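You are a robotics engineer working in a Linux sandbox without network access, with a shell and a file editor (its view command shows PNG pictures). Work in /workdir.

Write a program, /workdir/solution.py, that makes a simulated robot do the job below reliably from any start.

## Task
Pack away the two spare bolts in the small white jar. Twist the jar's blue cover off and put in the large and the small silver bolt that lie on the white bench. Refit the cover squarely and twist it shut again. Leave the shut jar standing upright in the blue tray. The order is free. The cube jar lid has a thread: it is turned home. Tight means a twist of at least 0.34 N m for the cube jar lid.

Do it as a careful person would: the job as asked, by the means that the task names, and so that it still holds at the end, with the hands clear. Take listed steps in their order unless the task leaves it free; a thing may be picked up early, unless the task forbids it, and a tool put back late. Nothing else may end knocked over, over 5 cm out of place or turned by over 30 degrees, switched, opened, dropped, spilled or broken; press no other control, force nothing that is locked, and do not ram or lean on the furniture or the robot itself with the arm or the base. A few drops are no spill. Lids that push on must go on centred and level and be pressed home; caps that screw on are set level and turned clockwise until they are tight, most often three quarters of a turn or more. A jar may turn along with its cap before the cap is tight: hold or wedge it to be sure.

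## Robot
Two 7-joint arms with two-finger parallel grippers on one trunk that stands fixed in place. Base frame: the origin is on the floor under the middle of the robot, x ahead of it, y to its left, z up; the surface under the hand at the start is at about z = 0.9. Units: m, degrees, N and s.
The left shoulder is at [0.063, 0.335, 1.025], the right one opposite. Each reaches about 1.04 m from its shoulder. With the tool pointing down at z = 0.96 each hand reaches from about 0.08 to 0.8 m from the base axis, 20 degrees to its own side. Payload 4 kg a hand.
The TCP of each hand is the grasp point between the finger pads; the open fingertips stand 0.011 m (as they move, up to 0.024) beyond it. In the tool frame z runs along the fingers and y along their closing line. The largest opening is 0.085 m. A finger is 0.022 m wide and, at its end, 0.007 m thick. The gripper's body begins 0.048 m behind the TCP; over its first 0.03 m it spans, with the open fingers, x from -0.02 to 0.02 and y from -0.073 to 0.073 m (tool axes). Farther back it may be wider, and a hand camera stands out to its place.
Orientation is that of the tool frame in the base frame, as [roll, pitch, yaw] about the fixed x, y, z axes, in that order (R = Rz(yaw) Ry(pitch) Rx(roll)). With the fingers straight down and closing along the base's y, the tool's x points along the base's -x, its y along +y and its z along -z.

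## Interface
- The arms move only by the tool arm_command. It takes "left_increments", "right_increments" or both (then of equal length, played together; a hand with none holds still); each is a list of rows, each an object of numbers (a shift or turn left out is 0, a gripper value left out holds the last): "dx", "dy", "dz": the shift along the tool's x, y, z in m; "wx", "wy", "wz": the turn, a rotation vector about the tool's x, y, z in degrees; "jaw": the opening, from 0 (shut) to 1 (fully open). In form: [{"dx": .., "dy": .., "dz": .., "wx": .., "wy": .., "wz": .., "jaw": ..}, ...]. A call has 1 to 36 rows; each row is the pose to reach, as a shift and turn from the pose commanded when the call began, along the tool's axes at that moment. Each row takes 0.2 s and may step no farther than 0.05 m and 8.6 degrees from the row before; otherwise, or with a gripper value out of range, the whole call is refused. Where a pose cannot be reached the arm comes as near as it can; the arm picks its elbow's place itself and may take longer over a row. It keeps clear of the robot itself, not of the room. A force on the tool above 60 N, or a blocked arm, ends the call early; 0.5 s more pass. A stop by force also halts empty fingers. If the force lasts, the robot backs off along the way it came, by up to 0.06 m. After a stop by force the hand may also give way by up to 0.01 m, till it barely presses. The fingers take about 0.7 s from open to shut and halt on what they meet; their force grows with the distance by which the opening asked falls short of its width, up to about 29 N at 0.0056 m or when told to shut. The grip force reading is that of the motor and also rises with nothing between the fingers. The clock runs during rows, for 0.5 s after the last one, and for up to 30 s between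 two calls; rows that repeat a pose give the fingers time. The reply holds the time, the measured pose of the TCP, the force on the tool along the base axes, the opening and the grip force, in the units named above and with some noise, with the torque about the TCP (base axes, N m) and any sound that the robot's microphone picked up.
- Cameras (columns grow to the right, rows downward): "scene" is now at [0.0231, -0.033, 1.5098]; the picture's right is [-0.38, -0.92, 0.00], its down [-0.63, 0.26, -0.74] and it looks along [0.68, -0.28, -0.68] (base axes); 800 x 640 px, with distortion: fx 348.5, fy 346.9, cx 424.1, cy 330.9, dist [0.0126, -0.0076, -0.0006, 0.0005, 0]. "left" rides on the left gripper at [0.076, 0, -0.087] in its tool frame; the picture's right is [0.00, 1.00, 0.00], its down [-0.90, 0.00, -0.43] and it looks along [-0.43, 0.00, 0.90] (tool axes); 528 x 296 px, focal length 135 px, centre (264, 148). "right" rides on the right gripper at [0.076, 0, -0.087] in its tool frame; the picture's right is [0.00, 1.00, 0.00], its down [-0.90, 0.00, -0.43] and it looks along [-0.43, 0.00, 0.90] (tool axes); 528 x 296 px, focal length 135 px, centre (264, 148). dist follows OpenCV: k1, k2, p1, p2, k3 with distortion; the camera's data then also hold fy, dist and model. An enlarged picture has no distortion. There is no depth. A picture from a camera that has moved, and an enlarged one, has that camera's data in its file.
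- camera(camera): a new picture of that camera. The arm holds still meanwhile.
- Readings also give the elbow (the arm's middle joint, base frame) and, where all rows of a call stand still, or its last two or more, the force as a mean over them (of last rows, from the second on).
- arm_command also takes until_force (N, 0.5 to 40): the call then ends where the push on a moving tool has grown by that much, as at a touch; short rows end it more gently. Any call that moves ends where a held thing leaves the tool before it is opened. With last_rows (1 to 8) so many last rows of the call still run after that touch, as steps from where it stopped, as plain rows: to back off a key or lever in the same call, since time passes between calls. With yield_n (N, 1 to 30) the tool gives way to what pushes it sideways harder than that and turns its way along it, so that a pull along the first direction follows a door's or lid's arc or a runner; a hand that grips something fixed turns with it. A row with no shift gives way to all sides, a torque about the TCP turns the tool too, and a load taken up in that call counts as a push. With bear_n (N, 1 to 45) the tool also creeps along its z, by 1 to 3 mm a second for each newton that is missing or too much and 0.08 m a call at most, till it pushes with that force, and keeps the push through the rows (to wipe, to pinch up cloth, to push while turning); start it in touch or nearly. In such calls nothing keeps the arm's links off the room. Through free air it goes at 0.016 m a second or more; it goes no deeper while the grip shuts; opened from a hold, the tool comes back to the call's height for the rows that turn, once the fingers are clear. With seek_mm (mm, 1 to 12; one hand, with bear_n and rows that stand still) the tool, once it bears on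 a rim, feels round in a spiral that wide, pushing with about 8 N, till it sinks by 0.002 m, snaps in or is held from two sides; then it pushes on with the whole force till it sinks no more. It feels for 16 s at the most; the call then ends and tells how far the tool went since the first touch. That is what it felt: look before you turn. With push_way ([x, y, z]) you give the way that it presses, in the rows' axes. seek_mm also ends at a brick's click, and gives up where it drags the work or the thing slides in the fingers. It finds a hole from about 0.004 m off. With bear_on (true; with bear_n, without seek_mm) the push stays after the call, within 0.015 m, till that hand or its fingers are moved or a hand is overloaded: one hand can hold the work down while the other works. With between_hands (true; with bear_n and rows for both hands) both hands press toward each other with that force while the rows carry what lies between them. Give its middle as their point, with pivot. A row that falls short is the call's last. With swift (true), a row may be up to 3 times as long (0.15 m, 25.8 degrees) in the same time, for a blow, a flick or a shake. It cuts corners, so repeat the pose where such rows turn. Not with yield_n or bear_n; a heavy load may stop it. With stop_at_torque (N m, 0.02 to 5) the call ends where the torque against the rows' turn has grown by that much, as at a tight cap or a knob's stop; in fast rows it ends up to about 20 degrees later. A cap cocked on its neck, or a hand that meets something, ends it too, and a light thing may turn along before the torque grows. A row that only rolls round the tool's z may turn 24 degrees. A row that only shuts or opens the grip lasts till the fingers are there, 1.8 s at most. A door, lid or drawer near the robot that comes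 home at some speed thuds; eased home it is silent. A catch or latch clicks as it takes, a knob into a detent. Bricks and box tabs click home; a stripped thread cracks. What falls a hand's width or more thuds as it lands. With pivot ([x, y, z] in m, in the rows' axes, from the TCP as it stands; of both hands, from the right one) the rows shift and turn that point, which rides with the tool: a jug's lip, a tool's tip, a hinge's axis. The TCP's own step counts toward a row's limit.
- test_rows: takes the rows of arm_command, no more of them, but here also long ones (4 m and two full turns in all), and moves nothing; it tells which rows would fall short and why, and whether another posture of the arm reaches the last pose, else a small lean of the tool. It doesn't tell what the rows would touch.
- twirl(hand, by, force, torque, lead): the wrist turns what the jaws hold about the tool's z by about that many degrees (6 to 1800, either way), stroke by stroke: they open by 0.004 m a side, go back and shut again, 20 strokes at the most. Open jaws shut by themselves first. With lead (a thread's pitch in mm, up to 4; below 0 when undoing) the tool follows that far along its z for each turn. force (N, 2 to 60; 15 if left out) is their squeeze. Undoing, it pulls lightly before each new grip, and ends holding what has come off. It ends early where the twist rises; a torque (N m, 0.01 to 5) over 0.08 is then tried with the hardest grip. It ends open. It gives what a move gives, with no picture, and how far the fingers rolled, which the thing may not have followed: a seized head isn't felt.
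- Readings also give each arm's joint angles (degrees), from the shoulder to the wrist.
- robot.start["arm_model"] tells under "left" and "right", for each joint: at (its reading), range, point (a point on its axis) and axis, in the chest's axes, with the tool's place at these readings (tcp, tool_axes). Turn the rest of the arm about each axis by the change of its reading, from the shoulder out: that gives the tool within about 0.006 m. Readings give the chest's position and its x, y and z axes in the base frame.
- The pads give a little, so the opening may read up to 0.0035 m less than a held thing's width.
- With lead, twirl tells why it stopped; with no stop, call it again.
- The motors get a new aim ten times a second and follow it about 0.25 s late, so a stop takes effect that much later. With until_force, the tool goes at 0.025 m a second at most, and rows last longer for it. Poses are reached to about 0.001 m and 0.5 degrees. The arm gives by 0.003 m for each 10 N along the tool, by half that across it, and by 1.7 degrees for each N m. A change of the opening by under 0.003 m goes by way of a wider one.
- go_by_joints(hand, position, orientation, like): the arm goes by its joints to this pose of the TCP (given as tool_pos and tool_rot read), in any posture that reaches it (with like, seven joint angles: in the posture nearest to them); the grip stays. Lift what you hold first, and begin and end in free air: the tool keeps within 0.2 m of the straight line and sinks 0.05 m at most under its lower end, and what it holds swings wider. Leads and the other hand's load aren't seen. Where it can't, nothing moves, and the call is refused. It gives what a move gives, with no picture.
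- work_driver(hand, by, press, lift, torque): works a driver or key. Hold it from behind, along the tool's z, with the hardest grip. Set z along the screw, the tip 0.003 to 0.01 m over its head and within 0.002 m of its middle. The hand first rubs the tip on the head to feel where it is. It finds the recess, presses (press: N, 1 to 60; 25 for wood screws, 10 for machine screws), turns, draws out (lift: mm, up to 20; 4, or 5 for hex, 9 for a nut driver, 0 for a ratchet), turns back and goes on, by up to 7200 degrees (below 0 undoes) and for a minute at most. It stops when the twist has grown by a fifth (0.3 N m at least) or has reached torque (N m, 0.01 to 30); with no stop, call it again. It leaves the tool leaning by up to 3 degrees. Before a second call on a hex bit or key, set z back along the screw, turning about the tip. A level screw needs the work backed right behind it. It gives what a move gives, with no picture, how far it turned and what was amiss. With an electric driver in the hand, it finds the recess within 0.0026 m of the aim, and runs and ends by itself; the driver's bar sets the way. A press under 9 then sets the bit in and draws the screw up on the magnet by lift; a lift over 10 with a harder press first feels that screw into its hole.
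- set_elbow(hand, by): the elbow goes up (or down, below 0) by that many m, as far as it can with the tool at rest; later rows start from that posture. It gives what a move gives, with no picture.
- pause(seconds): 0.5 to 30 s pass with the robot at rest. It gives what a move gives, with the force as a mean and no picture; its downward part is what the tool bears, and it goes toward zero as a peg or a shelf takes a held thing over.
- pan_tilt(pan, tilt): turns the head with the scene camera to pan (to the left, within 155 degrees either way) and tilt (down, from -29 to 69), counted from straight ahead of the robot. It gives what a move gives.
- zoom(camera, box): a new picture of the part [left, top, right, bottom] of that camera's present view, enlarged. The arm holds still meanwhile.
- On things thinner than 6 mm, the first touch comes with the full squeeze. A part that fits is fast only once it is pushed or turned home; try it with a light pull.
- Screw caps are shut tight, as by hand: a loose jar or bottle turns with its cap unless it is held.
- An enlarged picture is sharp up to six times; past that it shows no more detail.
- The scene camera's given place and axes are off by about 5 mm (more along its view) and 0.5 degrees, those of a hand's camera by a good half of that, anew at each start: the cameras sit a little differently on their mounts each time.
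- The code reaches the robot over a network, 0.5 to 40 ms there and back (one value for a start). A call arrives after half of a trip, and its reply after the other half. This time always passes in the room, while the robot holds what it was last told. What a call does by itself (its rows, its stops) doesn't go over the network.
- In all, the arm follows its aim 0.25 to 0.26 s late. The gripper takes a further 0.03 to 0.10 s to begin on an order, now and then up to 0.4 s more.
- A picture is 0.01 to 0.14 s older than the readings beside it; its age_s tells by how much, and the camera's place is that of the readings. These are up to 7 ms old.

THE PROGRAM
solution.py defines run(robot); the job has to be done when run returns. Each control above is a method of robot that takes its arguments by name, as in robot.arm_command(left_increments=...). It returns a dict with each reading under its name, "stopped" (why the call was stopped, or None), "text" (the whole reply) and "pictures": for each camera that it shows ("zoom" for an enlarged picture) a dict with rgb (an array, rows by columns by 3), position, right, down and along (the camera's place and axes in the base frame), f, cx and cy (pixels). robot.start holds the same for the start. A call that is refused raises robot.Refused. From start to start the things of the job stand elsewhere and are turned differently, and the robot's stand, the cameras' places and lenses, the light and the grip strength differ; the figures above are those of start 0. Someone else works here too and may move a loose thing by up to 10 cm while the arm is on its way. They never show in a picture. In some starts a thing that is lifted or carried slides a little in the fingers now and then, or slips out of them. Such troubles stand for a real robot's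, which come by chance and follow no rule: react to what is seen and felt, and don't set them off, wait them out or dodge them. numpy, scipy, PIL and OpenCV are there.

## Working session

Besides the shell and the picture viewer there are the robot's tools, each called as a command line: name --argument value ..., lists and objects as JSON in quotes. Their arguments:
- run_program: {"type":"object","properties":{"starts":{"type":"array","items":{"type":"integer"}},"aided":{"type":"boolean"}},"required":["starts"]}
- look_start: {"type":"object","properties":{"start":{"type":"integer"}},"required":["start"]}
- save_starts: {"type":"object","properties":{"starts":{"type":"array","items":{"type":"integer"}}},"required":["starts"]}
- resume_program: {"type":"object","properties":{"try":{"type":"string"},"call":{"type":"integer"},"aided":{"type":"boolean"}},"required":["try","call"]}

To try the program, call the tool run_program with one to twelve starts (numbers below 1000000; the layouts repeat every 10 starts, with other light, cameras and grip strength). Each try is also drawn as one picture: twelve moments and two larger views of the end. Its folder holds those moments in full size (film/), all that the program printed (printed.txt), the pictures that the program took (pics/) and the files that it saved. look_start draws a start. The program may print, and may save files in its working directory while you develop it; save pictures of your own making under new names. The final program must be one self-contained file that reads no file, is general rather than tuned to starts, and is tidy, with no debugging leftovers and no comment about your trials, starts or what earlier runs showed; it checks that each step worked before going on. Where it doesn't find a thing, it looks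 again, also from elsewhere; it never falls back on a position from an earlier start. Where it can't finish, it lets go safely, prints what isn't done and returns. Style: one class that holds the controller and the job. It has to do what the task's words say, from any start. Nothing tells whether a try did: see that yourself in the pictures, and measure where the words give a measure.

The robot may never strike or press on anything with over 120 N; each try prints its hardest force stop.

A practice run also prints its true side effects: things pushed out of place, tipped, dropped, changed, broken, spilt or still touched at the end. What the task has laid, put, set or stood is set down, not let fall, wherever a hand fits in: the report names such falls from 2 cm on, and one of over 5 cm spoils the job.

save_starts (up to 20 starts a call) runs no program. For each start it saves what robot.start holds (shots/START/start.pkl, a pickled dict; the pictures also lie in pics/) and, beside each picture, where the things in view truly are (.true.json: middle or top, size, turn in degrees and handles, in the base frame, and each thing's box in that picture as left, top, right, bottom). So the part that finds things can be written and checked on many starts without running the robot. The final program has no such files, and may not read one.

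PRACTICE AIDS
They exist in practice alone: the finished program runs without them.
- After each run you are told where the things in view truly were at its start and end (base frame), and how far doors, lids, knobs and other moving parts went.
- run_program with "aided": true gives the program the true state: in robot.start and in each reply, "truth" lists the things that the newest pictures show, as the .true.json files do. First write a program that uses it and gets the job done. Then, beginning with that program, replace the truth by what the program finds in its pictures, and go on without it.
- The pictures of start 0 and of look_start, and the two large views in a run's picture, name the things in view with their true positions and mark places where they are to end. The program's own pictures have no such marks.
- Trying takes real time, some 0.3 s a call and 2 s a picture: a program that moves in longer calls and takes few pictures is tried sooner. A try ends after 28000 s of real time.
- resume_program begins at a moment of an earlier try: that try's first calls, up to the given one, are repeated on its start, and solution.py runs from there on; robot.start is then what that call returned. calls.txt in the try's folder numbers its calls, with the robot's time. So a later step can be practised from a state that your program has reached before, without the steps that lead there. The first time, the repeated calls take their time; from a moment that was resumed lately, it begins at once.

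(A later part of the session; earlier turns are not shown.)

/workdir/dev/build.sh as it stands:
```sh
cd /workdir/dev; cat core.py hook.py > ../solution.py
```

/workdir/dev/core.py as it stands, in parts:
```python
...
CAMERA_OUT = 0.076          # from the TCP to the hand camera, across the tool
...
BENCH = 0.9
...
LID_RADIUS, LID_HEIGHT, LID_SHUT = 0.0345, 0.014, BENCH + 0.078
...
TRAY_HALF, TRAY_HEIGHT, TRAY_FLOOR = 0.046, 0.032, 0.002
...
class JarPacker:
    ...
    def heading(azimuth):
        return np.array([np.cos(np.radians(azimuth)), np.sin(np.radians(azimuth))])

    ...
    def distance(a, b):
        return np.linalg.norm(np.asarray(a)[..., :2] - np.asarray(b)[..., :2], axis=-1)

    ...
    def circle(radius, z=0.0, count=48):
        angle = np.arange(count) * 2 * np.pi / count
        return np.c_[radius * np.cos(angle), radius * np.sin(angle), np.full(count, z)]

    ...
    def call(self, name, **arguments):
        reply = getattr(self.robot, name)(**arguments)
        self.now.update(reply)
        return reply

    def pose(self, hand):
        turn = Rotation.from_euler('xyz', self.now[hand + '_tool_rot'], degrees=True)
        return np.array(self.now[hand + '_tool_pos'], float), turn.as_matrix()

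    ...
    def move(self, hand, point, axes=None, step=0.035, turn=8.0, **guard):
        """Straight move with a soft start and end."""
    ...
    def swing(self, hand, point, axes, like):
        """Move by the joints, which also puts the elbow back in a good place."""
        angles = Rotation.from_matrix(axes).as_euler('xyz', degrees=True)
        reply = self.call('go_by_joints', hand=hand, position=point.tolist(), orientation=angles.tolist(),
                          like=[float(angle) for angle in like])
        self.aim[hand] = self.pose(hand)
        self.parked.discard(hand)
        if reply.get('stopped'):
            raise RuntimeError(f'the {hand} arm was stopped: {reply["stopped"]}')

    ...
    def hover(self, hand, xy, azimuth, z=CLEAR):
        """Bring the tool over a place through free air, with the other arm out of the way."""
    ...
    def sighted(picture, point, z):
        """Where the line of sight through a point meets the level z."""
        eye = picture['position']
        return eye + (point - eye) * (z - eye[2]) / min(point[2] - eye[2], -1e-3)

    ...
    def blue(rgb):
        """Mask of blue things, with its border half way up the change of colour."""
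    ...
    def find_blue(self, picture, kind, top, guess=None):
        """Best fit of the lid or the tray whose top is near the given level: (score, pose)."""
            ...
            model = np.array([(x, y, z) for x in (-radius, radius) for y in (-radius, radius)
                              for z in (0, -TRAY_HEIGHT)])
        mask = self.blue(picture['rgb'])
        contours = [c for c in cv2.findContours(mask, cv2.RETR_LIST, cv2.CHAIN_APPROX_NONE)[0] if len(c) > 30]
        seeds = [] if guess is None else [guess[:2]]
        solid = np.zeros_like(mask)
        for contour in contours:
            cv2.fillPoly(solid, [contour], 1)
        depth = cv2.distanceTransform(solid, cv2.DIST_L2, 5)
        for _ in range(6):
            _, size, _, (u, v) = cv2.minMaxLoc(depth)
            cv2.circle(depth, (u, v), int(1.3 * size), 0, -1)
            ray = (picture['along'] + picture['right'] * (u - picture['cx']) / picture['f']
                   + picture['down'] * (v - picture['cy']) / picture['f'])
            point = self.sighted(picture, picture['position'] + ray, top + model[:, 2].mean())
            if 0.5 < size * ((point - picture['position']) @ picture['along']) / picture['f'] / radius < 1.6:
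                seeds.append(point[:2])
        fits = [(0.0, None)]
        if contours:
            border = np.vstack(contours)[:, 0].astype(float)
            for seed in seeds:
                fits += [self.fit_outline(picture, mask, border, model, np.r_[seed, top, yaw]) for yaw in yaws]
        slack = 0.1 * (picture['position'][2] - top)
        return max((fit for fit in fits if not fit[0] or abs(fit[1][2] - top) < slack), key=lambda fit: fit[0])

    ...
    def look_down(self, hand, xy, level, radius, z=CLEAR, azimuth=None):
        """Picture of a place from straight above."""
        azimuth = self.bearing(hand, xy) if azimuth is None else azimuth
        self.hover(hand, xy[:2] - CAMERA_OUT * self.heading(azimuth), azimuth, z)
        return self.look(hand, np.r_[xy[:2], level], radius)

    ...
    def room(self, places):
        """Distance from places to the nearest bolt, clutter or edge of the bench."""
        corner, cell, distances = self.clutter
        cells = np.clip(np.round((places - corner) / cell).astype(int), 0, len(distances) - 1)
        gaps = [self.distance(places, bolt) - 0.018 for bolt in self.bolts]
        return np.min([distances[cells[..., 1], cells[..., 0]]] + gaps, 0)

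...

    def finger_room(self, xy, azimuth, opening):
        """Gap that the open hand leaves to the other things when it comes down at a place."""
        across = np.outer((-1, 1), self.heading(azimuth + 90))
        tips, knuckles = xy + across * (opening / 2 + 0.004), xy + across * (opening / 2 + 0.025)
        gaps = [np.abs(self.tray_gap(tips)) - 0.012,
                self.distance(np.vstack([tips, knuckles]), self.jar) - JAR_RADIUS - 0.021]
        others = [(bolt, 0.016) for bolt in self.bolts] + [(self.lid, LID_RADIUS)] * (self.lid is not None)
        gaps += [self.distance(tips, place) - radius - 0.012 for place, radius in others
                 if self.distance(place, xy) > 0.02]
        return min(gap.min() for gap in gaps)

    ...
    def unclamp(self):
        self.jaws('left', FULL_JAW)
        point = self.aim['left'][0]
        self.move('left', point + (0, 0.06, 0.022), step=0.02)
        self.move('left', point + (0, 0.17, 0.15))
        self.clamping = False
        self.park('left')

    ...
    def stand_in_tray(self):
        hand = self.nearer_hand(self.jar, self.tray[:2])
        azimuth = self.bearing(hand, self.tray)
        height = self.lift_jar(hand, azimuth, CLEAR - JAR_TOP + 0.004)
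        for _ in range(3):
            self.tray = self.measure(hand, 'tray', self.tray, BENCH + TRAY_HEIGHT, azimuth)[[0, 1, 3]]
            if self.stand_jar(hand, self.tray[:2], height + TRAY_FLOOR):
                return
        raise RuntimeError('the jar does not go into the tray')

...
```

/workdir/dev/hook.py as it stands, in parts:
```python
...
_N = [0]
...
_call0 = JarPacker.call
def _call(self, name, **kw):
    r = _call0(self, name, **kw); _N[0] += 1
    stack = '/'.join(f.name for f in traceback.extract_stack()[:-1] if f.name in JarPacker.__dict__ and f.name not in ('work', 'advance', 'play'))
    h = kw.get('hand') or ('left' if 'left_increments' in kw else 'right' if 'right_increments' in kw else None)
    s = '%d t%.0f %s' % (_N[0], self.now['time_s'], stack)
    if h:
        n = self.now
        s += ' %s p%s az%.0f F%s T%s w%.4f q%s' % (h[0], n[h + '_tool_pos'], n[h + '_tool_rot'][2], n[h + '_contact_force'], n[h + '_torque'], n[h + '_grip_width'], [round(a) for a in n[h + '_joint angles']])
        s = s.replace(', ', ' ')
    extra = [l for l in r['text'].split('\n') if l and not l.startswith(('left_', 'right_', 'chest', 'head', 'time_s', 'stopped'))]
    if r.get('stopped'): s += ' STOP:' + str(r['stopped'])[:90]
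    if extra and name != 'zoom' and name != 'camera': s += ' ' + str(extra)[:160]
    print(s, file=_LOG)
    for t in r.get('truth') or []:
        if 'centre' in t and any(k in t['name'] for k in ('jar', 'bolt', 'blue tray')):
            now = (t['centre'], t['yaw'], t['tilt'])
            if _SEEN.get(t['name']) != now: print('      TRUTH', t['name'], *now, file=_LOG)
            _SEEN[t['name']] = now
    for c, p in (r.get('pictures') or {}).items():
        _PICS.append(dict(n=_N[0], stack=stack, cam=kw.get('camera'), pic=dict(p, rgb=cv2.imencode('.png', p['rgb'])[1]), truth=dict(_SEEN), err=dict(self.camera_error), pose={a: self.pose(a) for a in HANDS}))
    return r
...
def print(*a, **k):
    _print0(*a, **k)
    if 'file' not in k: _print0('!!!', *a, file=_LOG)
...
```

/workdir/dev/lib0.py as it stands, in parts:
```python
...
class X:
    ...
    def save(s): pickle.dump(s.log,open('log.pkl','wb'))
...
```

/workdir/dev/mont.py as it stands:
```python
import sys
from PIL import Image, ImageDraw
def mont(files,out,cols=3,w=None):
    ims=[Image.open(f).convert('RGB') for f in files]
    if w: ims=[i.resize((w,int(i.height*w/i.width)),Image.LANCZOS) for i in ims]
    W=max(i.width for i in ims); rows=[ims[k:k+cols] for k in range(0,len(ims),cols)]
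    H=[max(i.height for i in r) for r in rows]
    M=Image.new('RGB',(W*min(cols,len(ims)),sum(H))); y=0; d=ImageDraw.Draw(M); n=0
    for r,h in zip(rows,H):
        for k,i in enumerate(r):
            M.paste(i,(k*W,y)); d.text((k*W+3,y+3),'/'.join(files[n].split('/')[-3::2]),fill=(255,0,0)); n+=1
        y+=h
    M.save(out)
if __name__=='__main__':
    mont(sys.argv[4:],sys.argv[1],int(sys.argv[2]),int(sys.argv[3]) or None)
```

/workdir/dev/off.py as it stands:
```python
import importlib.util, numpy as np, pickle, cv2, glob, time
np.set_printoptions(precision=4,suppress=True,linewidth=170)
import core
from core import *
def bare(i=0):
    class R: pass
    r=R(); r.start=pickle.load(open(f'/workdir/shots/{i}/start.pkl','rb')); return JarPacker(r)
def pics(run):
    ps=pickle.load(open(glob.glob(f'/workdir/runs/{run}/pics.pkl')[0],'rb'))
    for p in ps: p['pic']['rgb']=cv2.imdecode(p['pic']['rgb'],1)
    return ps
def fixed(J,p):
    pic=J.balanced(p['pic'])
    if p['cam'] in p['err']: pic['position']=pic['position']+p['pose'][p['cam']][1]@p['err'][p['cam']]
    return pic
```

View /tmp/m.png

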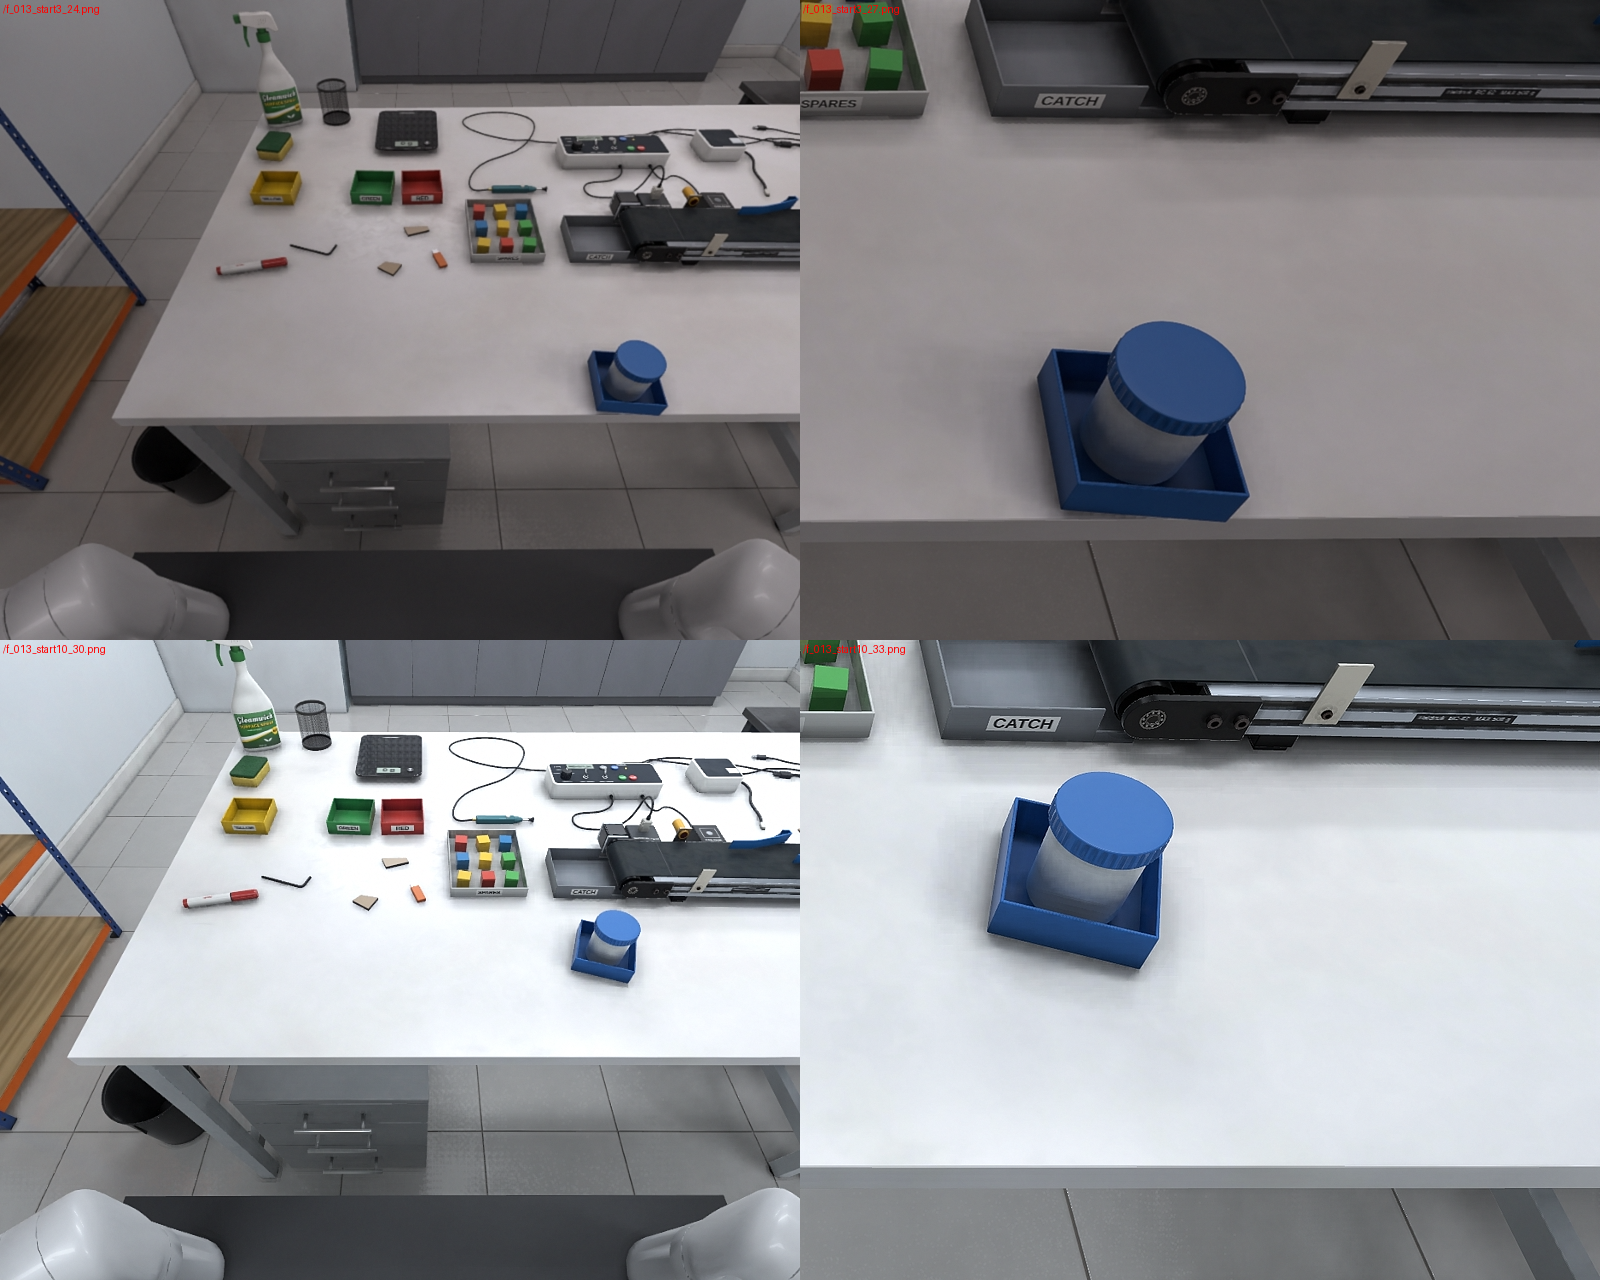

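```bash
cd /workdir/dev; python3 - <<'E'
import sys; sys.path.insert(0,'.')
from off import *
from PIL import Image
J=bare()
for r,i,xy in (('013_start3',27,(.369,-.321)),('013_start10',33,(.515,-.309))):
    P=pics(r)
    pic=fixed(J,P[i])
    for d in ((0,0),(.005,0),(0,.005),(-.005,0),(0,-.008)):
        print(r,i,J.find_blue(pic,'lid',LID_SHUT+.002,np.add(xy,d)),J.find_blue(pic,'tray',BENCH+TRAY_HEIGHT,np.add(xy,d)))
    Image.fromarray(J.blue(pic['rgb'])*255).save(f'/tmp/k_{r}.png')
import mont; mont.mont(['/tmp/k_013_start3.png','/tmp/k_013_start10.png'],'/tmp/m.png',2,600)
E
```

```text
013_start3 27 (np.float64(0.9025787965616046), array([ 0.3754, -0.322 ,  0.9766])) (np.float64(0.7601246105919003), array([ 0.364 , -0.3121,  0.9442, -0.0839]))
013_start3 27 (np.float64(0.9025787965616046), array([ 0.3754, -0.322 ,  0.9766])) (np.float64(0.7601246105919003), array([ 0.364 , -0.3121,  0.9442, -0.0839]))
013_start3 27 (np.float64(0.9025787965616046), array([ 0.3754, -0.322 ,  0.9766])) (np.float64(0.7601246105919003), array([ 0.364 , -0.3121,  0.9442, -0.0839]))
013_start3 27 (np.float64(0.9025787965616046), array([ 0.3755, -0.3221,  0.9765])) (np.float64(0.7601246105919003), array([ 0.364 , -0.3121,  0.9442, -0.0839]))
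013_start3 27 (np.float64(0.9025787965616046), array([ 0.3754, -0.322 ,  0.9766])) (np.float64(0.7601246105919003), array([ 0.364 , -0.3121,  0.9442, -0.0839]))
013_start10 33 (np.float64(0.8987341772151899), array([ 0.5206, -0.3148,  0.9794])) (np.float64(0.6455696202531646), array([ 0.5273, -0.3197,  0.9207, -0.3226]))
013_start10 33 (np.float64(0.8987341772151899), array([ 0.5206, -0.3148,  0.9794])) (np.float64(0.6455696202531646), array([ 0.5272, -0.3197,  0.9208,  1.2481]))
013_start10 33 (np.float64(0.8987341772151899), array([ 0.5206, -0.3148,  0.9794])) (np.float64(0.6455696202531646), array([ 0.5273, -0.3197,  0.9207, -0.3226]))
013_start10 33 (np.float64(0.9050632911392406), array([ 0.5206, -0.3148,  0.9794])) (np.float64(0.6455696202531646), array([ 0.5273, -0.3197,  0.9207, -0.3226]))
013_start10 33 (np.float64(0.8987341772151899), array([ 0.5206, -0.3148,  0.9794])) (np.float64(0.6455696202531646), array([ 0.5269, -0.3195,  0.9212,  1.2497]))
```

View /tmp/m.png

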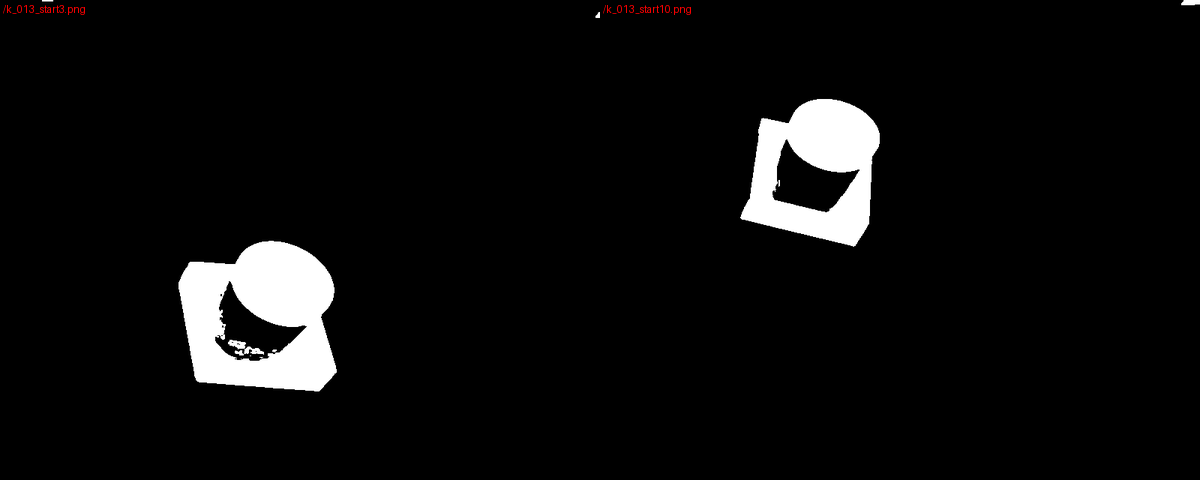

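```bash
cd /workdir/dev; cp core.py core_v1.py; python3 - <<'E'
s=open('core.py').read()
def rep(a,b):
    global s
    assert s.count(a)==1,(s.count(a),a)
    s=s.replace(a,b)
rep('''        depth = cv2.distanceTransform(solid, cv2.DIST_L2, 5)
        for _ in range(6):
            _, size, _, (u, v) = cv2.minMaxLoc(depth)
            cv2.circle(depth, (u, v), int(1.3 * size), 0, -1)
            ray = (picture['along'] + picture['right'] * (u - picture['cx']) / picture['f']
                   + picture['down'] * (v - picture['cy']) / picture['f'])
            point = self.sighted(picture, picture['position'] + ray, top + model[:, 2].mean())
            if 0.5 < size * ((point - picture['position']) @ picture['along']) / picture['f'] / radius < 1.6:
                seeds.append(point[:2])
''','''        for area in (solid, mask):
            depth = cv2.distanceTransform(area, cv2.DIST_L2, 5)
            for _ in range(6):
                _, size, _, (u, v) = cv2.minMaxLoc(depth)
                cv2.circle(depth, (u, v), int(1.3 * size), 0, -1)
                ray = (picture['along'] + picture['right'] * (u - picture['cx']) / picture['f']
                       + picture['down'] * (v - picture['cy']) / picture['f'])
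                point = self.sighted(picture, picture['position'] + ray, top + model[:, 2].mean())
                size *= (point - picture['position']) @ picture['along'] / picture['f']
                if 0.5 < size / radius < 1.6 and all(self.distance(point, seed) > 0.004 for seed in seeds):
                    seeds.append(point[:2])
''')
rep('''        reply = self.call('go_by_joints', hand=hand, position=point.tolist(), orientation=angles.tolist(),
                          like=[float(angle) for angle in like])
        self.aim[hand] = self.pose(hand)
        self.parked.discard(hand)
''','''        goal = dict(hand=hand, position=point.tolist(), orientation=angles.tolist(), like=[float(a) for a in like])
        self.parked.discard(hand)
        for share in (0.35, 0.6, None):
            try:
                reply = self.call('go_by_joints', **goal)
                break
            except self.robot.Refused:
                if share is None:
                    raise
                self.move(hand, self.aim[hand][0] + share * (point - self.aim[hand][0]))
        self.aim[hand] = self.pose(hand)
''')
rep('''        azimuth = self.bearing(hand, xy) if azimuth is None else azimuth
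        self.hover(hand, xy[:2] - CAMERA_OUT''','''        if azimuth is None:
            azimuth = self.approach(hand, xy) if hand in self.load else self.bearing(hand, xy)
        self.hover(hand, xy[:2] - CAMERA_OUT''')
rep('''    def finger_room(self''','''    def approach(self, hand, xy):
        """Azimuth for a look at a place that keeps what the hand carries over free bench."""
        bearing = self.bearing(hand, xy)
        return max(bearing + np.arange(-90, 91, 15), key=lambda angle:
                   min(self.room(xy[:2] - 0.1 * self.heading(angle)), 0.06) - 1e-4 * abs(angle - bearing))

    def finger_room(self''')
rep('''        azimuth = self.bearing(hand, self.tray)
        height''','''        azimuth = self.approach(hand, self.tray)
        height''')
rep("point + (0, 0.17, 0.15))","point + (0, 0.21, 0.16))")
open('core.py','w').write(s)
s=open('hook.py').read()
s=s.replace("('left_', 'right_', 'chest', 'head', 'time_s', 'stopped'))]","('left_', 'right_', 'chest', 'head', 'time_s', 'stopped')) and 'joints allow' not in l]")
s=s.replace("""    r = _call0(self, name, **kw); _N[0] += 1
""","""    try: r = _call0(self, name, **kw); _N[0] += 1
    except self.robot.Refused as e:
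        print('!!! refused', name, str(e)[:150], file=_LOG); raise
""")
open('hook.py','w').write(s)
E
python3 - <<'E'
import sys; sys.path.insert(0,'/workdir/dev')
from off import *
J=bare()
for r,i in (('013_start3',27),('013_start10',33)):
    P=pics(r)
    pic=fixed(J,P[i])
    print(r,i,J.find_blue(pic,'lid',LID_SHUT),J.find_blue(pic,'tray',BENCH+TRAY_HEIGHT))
E
sh build.sh
```

```text
013_start3 27 (np.float64(0.9025787965616046), array([ 0.3754, -0.322 ,  0.9766])) (np.float64(0.7601246105919003), array([ 0.364 , -0.3121,  0.9442, -0.0839]))
013_start10 33 (np.float64(0.8987341772151899), array([ 0.5206, -0.3148,  0.9794])) (np.float64(0.6455696202531646), array([ 0.5273, -0.3197,  0.9207, -0.3226]))
```

run_program --starts '[20,21,22,23,24,25,26,27,28,29,31,32]' --aided true

```text
start 20: the program ran to its end; ended at 383 s after 192 calls; force stops 0; side effects: none; picture: runs/014_start20/film.png
truly, at the start (base frame, m): cube jar middle [0.47, 0.1, 0.938], turned -90.0 degrees; large bolt middle [0.536, 0.107, 0.907], turned 171.0 degrees; small bolt middle [0.397, -0.138, 0.905], turned -38.0 degrees; blue tray top [0.515, -0.309, 0.902], turned -18.0 degrees; cube jar lid middle [0.47, 0.1, 0.971], turned -90.0 degrees; blue tray middle [0.515, -0.309, 0.916], turned -18.0 degrees; fibreboard offcut middle [0.653, 0.113, 0.903], turned -125.0 degrees; marker pen middle [0.65, 0.39, 0.909], turned -78.0 degrees; hex key middle [0.72, 0.28, 0.902], turned -110.0 degrees; usb stick middle [0.676, 0.015, 0.904], turned -70.0 degrees; green cube middle [0.7, -0.172, 0.915], turned -100.0 degrees; red cube middle [0.7, -0.125, 0.915], turned -89.0 degrees; yellow cube middle [0.7, -0.078, 0.915], turned -102.0 degrees
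truly, at the end (base frame, m): cube jar middle [0.516, -0.309, 0.94], turned -92.0 degrees; small bolt middle [0.52, -0.311, 0.911], turned 38.0 degrees; blue tray top [0.515, -0.309, 0.902], turned -18.0 degrees; cube jar lid middle [0.516, -0.309, 0.974], turned -145.0 degrees; marker pen middle [0.65, 0.39, 0.909], turned -78.0 degrees; belt conveyor middle [0.735, -0.702, 0.941], turned -92.0 degrees; blue tray middle [0.515, -0.309, 0.916], turned -18.0 degrees
Done: both bolts are in the jar, its lid is tight and it stands in the blue tray.
calls 192 pics 32

start 21: the program ran to its end; ended at 398 s after 209 calls; force stops 0; side effects: none; picture: runs/014_start21/film.png
truly, at the start (base frame, m): cube jar middle [0.52, 0.05, 0.938], turned -90.0 degrees; large bolt middle [0.408, 0.275, 0.907], turned 26.0 degrees; small bolt middle [0.381, 0.07, 0.905], turned -40.0 degrees; blue tray top [0.615, -0.194, 0.902], turned 60.0 degrees; cube jar lid middle [0.52, 0.05, 0.971], turned -90.0 degrees; blue tray middle [0.615, -0.194, 0.916], turned 60.0 degrees; marker pen middle [0.7, 0.34, 0.909], turned -78.0 degrees
truly, at the end (base frame, m): cube jar middle [0.614, -0.193, 0.94], turned -93.0 degrees; large bolt middle [0.617, -0.199, 0.913], turned -52.0 degrees; small bolt middle [0.63, -0.191, 0.91], turned -78.0 degrees; blue tray top [0.615, -0.194, 0.902], turned 60.0 degrees
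Looking again: the lid does not sit on the neck
Done: both bolts are in the jar, its lid is tight and it stands in the blue tray.
calls 209 pics 41

start 22: the program ran to its end; ended at 375 s after 184 calls; force stops 0; side effects: none; picture: runs/014_start22/film.png
truly, at the start (base frame, m): cube jar middle [0.57, 0.1, 0.938], turned -90.0 degrees; large bolt middle [0.675, 0.259, 0.907], turned -98.0 degrees; small bolt middle [0.439, 0.016, 0.905], turned 166.0 degrees; blue tray top [0.638, -0.332, 0.902], turned 26.0 degrees; cube jar lid middle [0.57, 0.1, 0.971], turned -90.0 degrees; blue tray middle [0.638, -0.332, 0.916], turned 26.0 degrees; fibreboard offcut middle [0.753, 0.114, 0.903], turned -125.0 degrees
truly, at the end (base frame, m): cube jar middle [0.639, -0.331, 0.94], turned -92.0 degrees; small bolt middle [0.636, -0.327, 0.911], turned 105.0 degrees; blue tray top [0.638, -0.332, 0.902], turned 25.0 degrees; cube jar lid middle [0.639, -0.331, 0.974], turned -132.0 degrees
Done: both bolts are in the jar, its lid is tight and it stands in the blue tray.
calls 184 pics 29

start 23: the program ran to its end; ended at 369 s after 183 calls; force stops 0; side effects: none; picture: runs/014_start23/film.png
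truly, at the start (base frame, m): cube jar middle [0.47, 0.05, 0.938], turned -90.0 degrees; large bolt middle [0.46, 0.27, 0.907], turned -168.0 degrees; small bolt middle [0.46, -0.064, 0.905], turned -111.0 degrees; blue tray top [0.369, -0.321, 0.902], turned -5.0 degrees; cube jar lid middle [0.47, 0.05, 0.971], turned -90.0 degrees; blue tray middle [0.369, -0.321, 0.916], turned -5.0 degrees; fibreboard offcut middle [0.653, 0.063, 0.903], turned -125.0 degrees; usb stick middle [0.676, -0.035, 0.904], turned -70.0 degrees; yellow cube middle [0.7, -0.128, 0.915], turned -102.0 degrees; red cube middle [0.7, -0.175, 0.915], turned -89.0 degrees; green cube middle [0.7, -0.222, 0.915], turned -100.0 degrees; marker pen middle [0.65, 0.34, 0.909], turned -78.0 degrees
truly, at the end (base frame, m): cube jar middle [0.37, -0.321, 0.94], turned -92.0 degrees; large bolt middle [0.373, -0.324, 0.913], turned 152.0 degrees; blue tray top [0.369, -0.321, 0.902], turned -5.0 degrees; cube jar lid middle [0.37, -0.321, 0.974], turned -106.0 degrees; blue tray middle [0.369, -0.321, 0.916], turned -5.0 degrees; belt conveyor middle [0.735, -0.752, 0.941], turned -92.0 degrees; marker pen middle [0.65, 0.34, 0.909], turned -78.0 degrees
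Done: both bolts are in the jar, its lid is tight and it stands in the blue tray.
calls 183 pics 29

start 24: the program ran to its end; ended at 335 s after 166 calls; force stops 0; side effects: none; picture: runs/014_start24/film.png
truly, at the start (base frame, m): cube jar middle [0.57, 0.05, 0.938], turned -90.0 degrees; large bolt middle [0.671, 0.213, 0.907], turned 68.0 degrees; small bolt middle [0.642, -0.15, 0.905], turned -65.0 degrees; blue tray top [0.539, -0.1, 0.902], turned -77.0 degrees; cube jar lid middle [0.57, 0.05, 0.971], turned -90.0 degrees; blue tray middle [0.539, -0.1, 0.916], turned -77.0 degrees; marker pen middle [0.75, 0.34, 0.909], turned -78.0 degrees
truly, at the end (base frame, m): cube jar middle [0.539, -0.1, 0.94], turned -92.0 degrees; blue tray top [0.539, -0.1, 0.902], turned -77.0 degrees
Done: both bolts are in the jar, its lid is tight and it stands in the blue tray.
calls 166 pics 28

start 25: the program ran to its end; ended at 319 s after 160 calls; force stops 0; side effects: none; picture: runs/014_start25/film.png
truly, at the start (base frame, m): cube jar middle [0.47, 0.05, 0.938], turned -90.0 degrees; large bolt middle [0.349, -0.007, 0.907], turned -8.0 degrees; small bolt middle [0.508, -0.04, 0.905], turned 133.0 degrees; blue tray top [0.509, -0.191, 0.902], turned -89.0 degrees; cube jar lid middle [0.47, 0.05, 0.971], turned -90.0 degrees; blue tray middle [0.509, -0.191, 0.916], turned -89.0 degrees; marker pen middle [0.65, 0.34, 0.909], turned -78.0 degrees; fibreboard offcut middle [0.653, 0.063, 0.903], turned -125.0 degrees; hex key middle [0.72, 0.23, 0.902], turned -110.0 degrees; usb stick middle [0.676, -0.035, 0.904], turned -70.0 degrees; yellow cube middle [0.7, -0.128, 0.915], turned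 -102.0 degrees; red cube middle [0.7, -0.175, 0.915], turned -89.0 degrees; green cube middle [0.7, -0.222, 0.915], turned -100.0 degrees
truly, at the end (base frame, m): cube jar middle [0.51, -0.19, 0.94], turned -92.0 degrees; large bolt middle [0.498, -0.187, 0.911], turned 71.0 degrees; blue tray top [0.509, -0.191, 0.902], turned -89.0 degrees; belt conveyor middle [0.735, -0.752, 0.941], turned -92.0 degrees; marker pen middle [0.65, 0.34, 0.909], turned -78.0 degrees
Done: both bolts are in the jar, its lid is tight and it stands in the blue tray.
calls 160 pics 28

start 26: the program ran to its end; ended at 370 s after 183 calls; force stops 0; side effects: none; picture: runs/014_start26/film.png
truly, at the start (base frame, m): cube jar middle [0.57, 0.05, 0.938], turned -90.0 degrees; large bolt middle [0.435, 0.315, 0.907], turned -64.0 degrees; small bolt middle [0.54, -0.169, 0.905], turned -14.0 degrees; blue tray top [0.497, -0.306, 0.902], turned 25.0 degrees; cube jar lid middle [0.57, 0.05, 0.971], turned -90.0 degrees; blue tray middle [0.497, -0.306, 0.916], turned 25.0 degrees; marker pen middle [0.75, 0.34, 0.909], turned -78.0 degrees
truly, at the end (base frame, m): cube jar middle [0.498, -0.306, 0.94], turned -93.0 degrees; large bolt middle [0.505, -0.301, 0.911], turned 3.0 degrees; blue tray top [0.497, -0.306, 0.902], turned 25.0 degrees; cube jar lid middle [0.498, -0.306, 0.974], turned -88.0 degrees; blue tray middle [0.497, -0.306, 0.916], turned 25.0 degrees
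Done: both bolts are in the jar, its lid is tight and it stands in the blue tray.
calls 183 pics 29

start 27: the program ran to its end; ended at 335 s after 177 calls; force stops 0; side effects: none; picture: runs/014_start27/film.png
truly, at the start (base frame, m): cube jar middle [0.52, 0.0, 0.938], turned -90.0 degrees; large bolt middle [0.411, 0.113, 0.907], turned -129.0 degrees; blue tray top [0.599, -0.177, 0.902], turned -31.0 degrees; cube jar lid middle [0.52, 0.0, 0.971], turned -90.0 degrees; blue tray middle [0.599, -0.177, 0.916], turned -31.0 degrees; marker pen middle [0.7, 0.29, 0.909], turned -78.0 degrees; fibreboard offcut middle [0.703, 0.013, 0.903], turned -125.0 degrees; hex key middle [0.77, 0.18, 0.902], turned -110.0 degrees
truly, at the end (base frame, m): cube jar middle [0.599, -0.177, 0.94], turned -93.0 degrees; large bolt middle [0.599, -0.181, 0.913], turned 99.0 degrees; blue tray top [0.599, -0.177, 0.902], turned -31.0 degrees
Looking again: the lid slipped out of the fingers
Done: both bolts are in the jar, its lid is tight and it stands in the blue tray.
calls 177 pics 34

start 28: the program ran to its end; ended at 352 s after 177 calls; force stops 0; side effects: none; picture: runs/014_start28/film.png
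truly, at the start (base frame, m): cube jar middle [0.47, 0.05, 0.938], turned -90.0 degrees; large bolt middle [0.507, 0.155, 0.907], turned 11.0 degrees; small bolt middle [0.458, 0.123, 0.905], turned 169.0 degrees; blue tray top [0.429, -0.48, 0.902], turned -9.0 degrees; cube jar lid middle [0.47, 0.05, 0.971], turned -90.0 degrees; fibreboard offcut middle [0.653, 0.063, 0.903], turned -125.0 degrees; blue tray middle [0.429, -0.48, 0.916], turned -9.0 degrees; usb stick middle [0.676, -0.035, 0.904], turned -70.0 degrees; red cube middle [0.7, -0.175, 0.915], turned -89.0 degrees; yellow cube middle [0.7, -0.128, 0.915], turned -102.0 degrees; green cube middle [0.7, -0.222, 0.915], turned -100.0 degrees
truly, at the end (base frame, m): cube jar middle [0.43, -0.48, 0.94], turned -92.0 degrees; large bolt middle [0.422, -0.486, 0.911], turned -8.0 degrees; blue tray top [0.429, -0.48, 0.902], turned -9.0 degrees; cube jar lid middle [0.43, -0.48, 0.974], turned -115.0 degrees; blue tray middle [0.429, -0.48, 0.916], turned -9.0 degrees; belt conveyor middle [0.735, -0.752, 0.941], turned -92.0 degrees; marker pen middle [0.65, 0.34, 0.909], turned -78.0 degrees
Done: both bolts are in the jar, its lid is tight and it stands in the blue tray.
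calls 177 pics 29

start 29: the program ran to its end; ended at 325 s after 166 calls; force stops 0; side effects: none; picture: runs/014_start29/film.png
truly, at the start (base frame, m): cube jar middle [0.52, 0.1, 0.938], turned -90.0 degrees; large bolt middle [0.411, 0.247, 0.907], turned 1.0 degrees; small bolt middle [0.408, -0.054, 0.905], turned 50.0 degrees; blue tray top [0.605, -0.171, 0.902], turned 37.0 degrees; cube jar lid middle [0.52, 0.1, 0.971], turned -90.0 degrees; blue tray middle [0.605, -0.171, 0.916], turned 37.0 degrees
truly, at the end (base frame, m): cube jar middle [0.607, -0.171, 0.94], turned -92.0 degrees; blue tray top [0.605, -0.171, 0.902], turned 37.0 degrees
Done: both bolts are in the jar, its lid is tight and it stands in the blue tray.
calls 166 pics 28

start 31: the program ran to its end; ended at 333 s after 167 calls; force stops 0; side effects: none; picture: runs/014_start31/film.png
truly, at the start (base frame, m): cube jar middle [0.52, 0.05, 0.938], turned -90.0 degrees; large bolt middle [0.408, 0.275, 0.907], turned 26.0 degrees; small bolt middle [0.381, 0.07, 0.905], turned -40.0 degrees; blue tray top [0.615, -0.194, 0.902], turned 60.0 degrees; cube jar lid middle [0.52, 0.05, 0.971], turned -90.0 degrees; blue tray middle [0.615, -0.194, 0.916], turned 60.0 degrees
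truly, at the end (base frame, m): cube jar middle [0.617, -0.192, 0.94], turned -93.0 degrees; large bolt middle [0.615, -0.188, 0.913], turned -50.0 degrees; blue tray top [0.615, -0.194, 0.902], turned 60.0 degrees
Done: both bolts are in the jar, its lid is tight and it stands in the blue tray.
calls 167 pics 28

start 32: the program ran to its end; ended at 369 s after 184 calls; force stops 0; side effects: none; picture: runs/014_start32/film.png
truly, at the start (base frame, m): cube jar middle [0.57, 0.1, 0.938], turned -90.0 degrees; large bolt middle [0.675, 0.259, 0.907], turned -98.0 degrees; small bolt middle [0.439, 0.016, 0.905], turned 166.0 degrees; blue tray top [0.638, -0.332, 0.902], turned 25.0 degrees; cube jar lid middle [0.57, 0.1, 0.971], turned -90.0 degrees
truly, at the end (base frame, m): cube jar middle [0.639, -0.333, 0.94], turned -92.0 degrees; blue tray top [0.638, -0.332, 0.902], turned 25.0 degrees; cube jar lid middle [0.639, -0.333, 0.974], turned -130.0 degrees
Done: both bolts are in the jar, its lid is tight and it stands in the blue tray.
calls 184 pics 29
```

```bash
cd /workdir/runs; cat > /workdir/dev/lg.sh <<'E'
#!/bin/bash
# lg.sh run from to : compact log between call numbers
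awk -v a=$2 -v b=$3 '/^[0-9]+ t/{n=$1} n>=a && n<=b' /workdir/runs/$1/log.txt | sed -e 's/ q\[[^]]*\]//' | cut -c1-${4:-210}
E
chmod +x /workdir/dev/lg.sh; grep -n '!!!' 014_*/log.txt | grep -v -e Done -e 'calls' | cut -c1-200; grep -n 'take_lid' 014_start21/log.txt | cut -c1-60 | head -3;  grep -B22 -A3 'slipped' 014_start27/log.txt | sed -e 's/ q\[[^]]*\]//' | cut -c1-220
```

```text
014_start21/log.txt:241:!!! Looking again: the lid does not sit on the neck
014_start27/log.txt:114:!!! Looking again: the lid slipped out of the fingers
184:103 t201 shut_jar/take_lid/measure/look_down/hover/park/
185:104 t205 shut_jar/take_lid/measure/look_down/hover/park/
186:105 t209 shut_jar/take_lid/measure/look_down/hover/swing
      TRUTH cube jar lid [0.521, -0.001, 0.973] 63.0 0
47 t88 open_jar/regrip_lid/move r p[0.5209 -0.0006 0.9837] az-122 F[-0.7 0.3 0.1] T[0.01 0.01 -0.01] w0.0796
48 t89 open_jar/regrip_lid/grip/jaws r p[0.5209 -0.0006 0.9841] az-122 F[0.5 0.5 0.2] T[-0.02 -0.03 -0.03] w0.0684
49 t93 open_jar/turn_lid/move r p[0.521 -0.0003 0.9851] az-45 F[0.7 0.5 -0.3] T[0.04 -0.01 -0.04] w0.0684
      TRUTH cube jar lid [0.521, 0.0, 0.974] 140.0 0
    = turn_lid  (77.0000 False) cpu0.0
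50 t94 open_jar/regrip_lid/jaws r p[0.521 -0.0003 0.9853] az-45 F[0.0 1.0 0.0] T[0.01 -0.02 0.02] w0.0792
      TRUTH cube jar lid [0.521, -0.001, 0.974] 140.0 0
51 t97 open_jar/regrip_lid/move r p[0.5204 -0.0009 0.9852] az-122 F[0.5 0.1 -0.2] T[0.06 0.01 -0.03] w0.0792
52 t98 open_jar/regrip_lid/grip/jaws r p[0.5205 -0.0012 0.9849] az-122 F[0.5 0.1 0.2] T[0.03 0.02 -0.01] w0.0681
53 t102 open_jar/turn_lid/move r p[0.521 -0.0003 0.9856] az-45 F[-0.8 -1.0 -0.5] T[-0.01 0.0 0.0] w0.0681
      TRUTH cube jar [0.521, 0.0, 0.938] -90.0 0
      TRUTH cube jar lid [0.521, 0.0, 0.975] -143.0 0
    = turn_lid  (77.0000 False) cpu0.0
54 t104 open_jar/move r p[0.5207 0.0001 1.0001] az-45 F[0.3 -0.2 0.2] T[0.01 0.0 -0.02] w0.0681
      TRUTH cube jar [0.521, -0.001, 0.938] -90.0 0
      TRUTH cube jar lid [0.52, 0.0, 0.989] -143.0 0
    = lid_place  [0.4600 -0.1100] cpu0.0
55 t106 open_jar/hover/rise/move r p[0.5212 -0.0 1.01] az-45 F[0.6 0.4 -0.5] T[0.06 -0.01 0.0] w0.0681
      TRUTH cube jar lid [0.521, 0.0, 0.999] -143.0 0
56 t108 open_jar/hover/move r p[0.4609 -0.1099 1.0104] az-60 F[-0.2 -0.6 0.6] T[-0.04 -0.02 -0.02] w0.0519
      TRUTH cube jar lid [0.488, -0.105, 0.907] -157.0 0
!!! Looking again: the lid slipped out of the fingers
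57 t109 let_go/jaws r p[0.4609 -0.1102 1.0099] az-60 F[0.0 1.0 0.4] T[-0.04 0.02 -0.01] w0.0645
58 t110 let_go/rise/move r p[0.4606 -0.1103 1.0257] az-60 F[0.4 -0.6 -0.6] T[0.01 0.02 -0.04] w0.0645
59 t111 let_go/unclamp/jaws l p[0.521 0.004 0.9351] az-90 F[0.1 -0.5 0.3] T[0.03 0.02 0.02] w0.0852
```

```bash
cd /workdir/runs; ../dev/lg.sh 014_start21 107 135 230
```

```text
107 t211 shut_jar/take_lid/measure/look_down/look
    = find_blue lid (1.0000 [0.4612 -0.0603 0.9141]) cpu0.0
108 t212 shut_jar/take_lid/jaws r p[0.3971 -0.1031 1.0246] az35 F[-0.7 -0.4 0.3] T[0.0 0.01 -0.02] w0.0853
109 t213 shut_jar/take_lid/hover/move r p[0.4617 -0.0605 1.0257] az35 F[0.3 0.0 -0.4] T[0.0 0.02 -0.01] w0.0853
110 t219 shut_jar/take_lid/lower r p[0.4615 -0.0608 0.9187] az35 F[0.3 -0.2 0.1] T[-0.01 -0.01 -0.03] w0.0853
111 t220 shut_jar/take_lid/take/grip/jaws r p[0.4615 -0.0608 0.9187] az35 F[-1.0 0.5 0.2] T[0.0 0.0 -0.01] w0.0688
      TRUTH cube jar lid [0.461, -0.061, 0.907] -153.0 0
112 t222 shut_jar/seat_lid/measure/look_down/hover/rise/move r p[0.4625 -0.061 1.027] az35 F[0.5 -0.2 0.3] T[0.0 -0.01 0.0] w0.0688
      TRUTH cube jar lid [0.462, -0.061, 1.015] -153.0 0
113 t225 shut_jar/seat_lid/measure/look_down/hover/move r p[0.4649 0.1047 1.0252] az-45 F[-0.5 0.7 -0.9] T[-0.03 0.02 0.03] w0.0688
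      TRUTH cube jar lid [0.465, 0.105, 1.014] 128.0 0
114 t225 shut_jar/seat_lid/measure/look_down/look
    = find_mouth  (0.9640 [0.5174 0.0515]) cpu0.1
115 t225 shut_jar/seat_lid/lid_in_hand/look
    = find_blue lid (1.0000 [0.4636 0.1054 1.0206]) cpu0.0
    = lid_in_hand  [-0.0014 0.0004 0.0046] cpu0.1
116 t227 shut_jar/seat_lid/move r p[0.5197 0.0502 1.0258] az-45 F[0.1 0.2 0.0] T[-0.01 0.03 0.0] w0.0688
      TRUTH cube jar lid [0.52, 0.05, 1.014] 127.0 0
117 t229 shut_jar/seat_lid/lower r p[0.5189 0.0511 0.9936] az-45 F[0.0 -0.1 1.6] T[-0.02 0.02 -0.03] w0.0688 STOP:stopped in row 9 (right hand): the force on the tool changed by as much as was asked; the 
      TRUTH cube jar lid [0.519, 0.051, 0.982] 127.0 0
118 t231 shut_jar/seat_lid/measure/look_down/hover/rise/move r p[0.518 0.051 1.0251] az-45 F[0.7 0.1 -0.1] T[0.02 0.02 -0.02] w0.0688
      TRUTH large bolt [0.519, 0.046, 0.911] -50.0 0
      TRUTH cube jar lid [0.518, 0.051, 1.013] 127.0 0
119 t232 shut_jar/seat_lid/measure/look_down/hover/move r p[0.4631 0.1055 1.0252] az-45 F[0.5 0.5 -0.3] T[-0.06 0.01 0.02] w0.0685
      TRUTH cube jar lid [0.463, 0.105, 1.016] 130.0 3
120 t232 shut_jar/seat_lid/measure/look_down/look
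    = find_mouth  (0.9669 [0.5174 0.0515]) cpu0.1
121 t232 shut_jar/seat_lid/lid_in_hand/look
    = find_blue lid (1.0000 [0.4617 0.1061 1.0219]) cpu0.1
    = lid_in_hand  [-0.0014 0.0006 0.0033] cpu0.1
122 t234 shut_jar/seat_lid/move r p[0.5181 0.051 1.026] az-45 F[0.8 -0.2 1.3] T[-0.02 -0.01 0.03] w0.0685
      TRUTH cube jar lid [0.518, 0.051, 1.017] 130.0 3
123 t236 shut_jar/seat_lid/lower r p[0.5188 0.0508 0.9924] az-45 F[0.1 -0.3 0.4] T[0.01 0.05 0.04] w0.0685 STOP:stopped in row 9 (right hand): the force on the tool changed by as much as was asked; the 
      TRUTH cube jar [0.517, 0.051, 0.938] -91.0 1
      TRUTH large bolt [0.519, 0.047, 0.911] -50.0 1
      TRUTH small bolt [0.533, 0.054, 0.908] -76.0 170
      TRUTH cube jar lid [0.519, 0.051, 0.983] 130.0 3
124 t238 shut_jar/seat_lid/measure/look_down/hover/rise/move r p[0.5188 0.0511 1.025] az-45 F[-0.3 -0.6 -0.7] T[-0.02 0.01 0.01] w0.0685
      TRUTH cube jar [0.517, 0.051, 0.938] -91.0 0
      TRUTH large bolt [0.519, 0.047, 0.911] -50.0 0
      TRUTH small bolt [0.533, 0.054, 0.907] -76.0 169
      TRUTH cube jar lid [0.519, 0.051, 1.016] 130.0 3
125 t239 shut_jar/seat_lid/measure/look_down/hover/move r p[0.4641 0.1043 1.025] az-45 F[0.1 0.0 -0.5] T[0.0 0.01 0.02] w0.0685
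      TRUTH cube jar lid [0.464, 0.104, 1.016] 130.0 3
126 t239 shut_jar/seat_lid/measure/look_down/look
    = find_mouth  (0.9506 [0.5166 0.0515]) cpu0.1
127 t239 shut_jar/seat_lid/lid_in_hand/look
    = find_blue lid (1.0000 [0.4625 0.1048 1.0220]) cpu0.1
    = lid_in_hand  [-0.0015 0.0008 0.0030] cpu0.1
128 t241 shut_jar/seat_lid/move r p[0.5188 0.0499 1.0251] az-45 F[0.6 0.1 0.4] T[0.0 0.02 -0.02] w0.0685
      TRUTH cube jar lid [0.519, 0.05, 1.016] 129.0 2
129 t243 shut_jar/seat_lid/lower r p[0.5178 0.0503 0.9923] az-45 F[-0.6 -0.2 0.6] T[0.03 0.04 -0.03] w0.0685 STOP:stopped in row 8 (right hand): the force on the tool changed by as much as was asked; the 
      TRUTH cube jar lid [0.518, 0.05, 0.983] 129.0 2
!!! Looking again: the lid does not sit on the neck
130 t244 let_go/rise/move r p[0.5188 0.0502 1.0258] az-45 F[-0.1 0.5 0.1] T[0.02 0.01 0.0] w0.0685
      TRUTH cube jar [0.518, 0.051, 0.938] -91.0 0
      TRUTH cube jar lid [0.519, 0.05, 1.017] 129.0 2
131 t247 let_go/move r p[0.4605 -0.0599 1.0259] az34 F[-0.7 -0.5 0.1] T[-0.01 -0.03 0.01] w0.0685
      TRUTH cube jar lid [0.461, -0.06, 1.017] -151.0 3
132 t254 let_go/lower r p[0.462 -0.0609 0.9174] az34 F[0.5 0.0 0.3] T[-0.01 0.03 0.0] w0.0685 STOP:stopped in row 28 (right hand): the force on the tool changed by as much as was asked; the
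      TRUTH cube jar lid [0.462, -0.061, 0.908] -151.0 2
133 t254 let_go/jaws r p[0.462 -0.0609 0.9174] az34 F[0.3 0.0 0.8] T[0.02 0.01 0.01] w0.0804
      TRUTH cube jar lid [0.461, -0.062, 0.907] -151.0 0
134 t257 let_go/rise/move r p[0.4622 -0.0596 1.0261] az34 F[-0.4 -0.2 0.2] T[0.0 0.0 0.01] w0.0804
135 t258 let_go/park/move r p[0.462 -0.0594 1.111] az34 F[-0.3 0.0 -0.2] T[0.01 0.02 0.01] w0.0804
```

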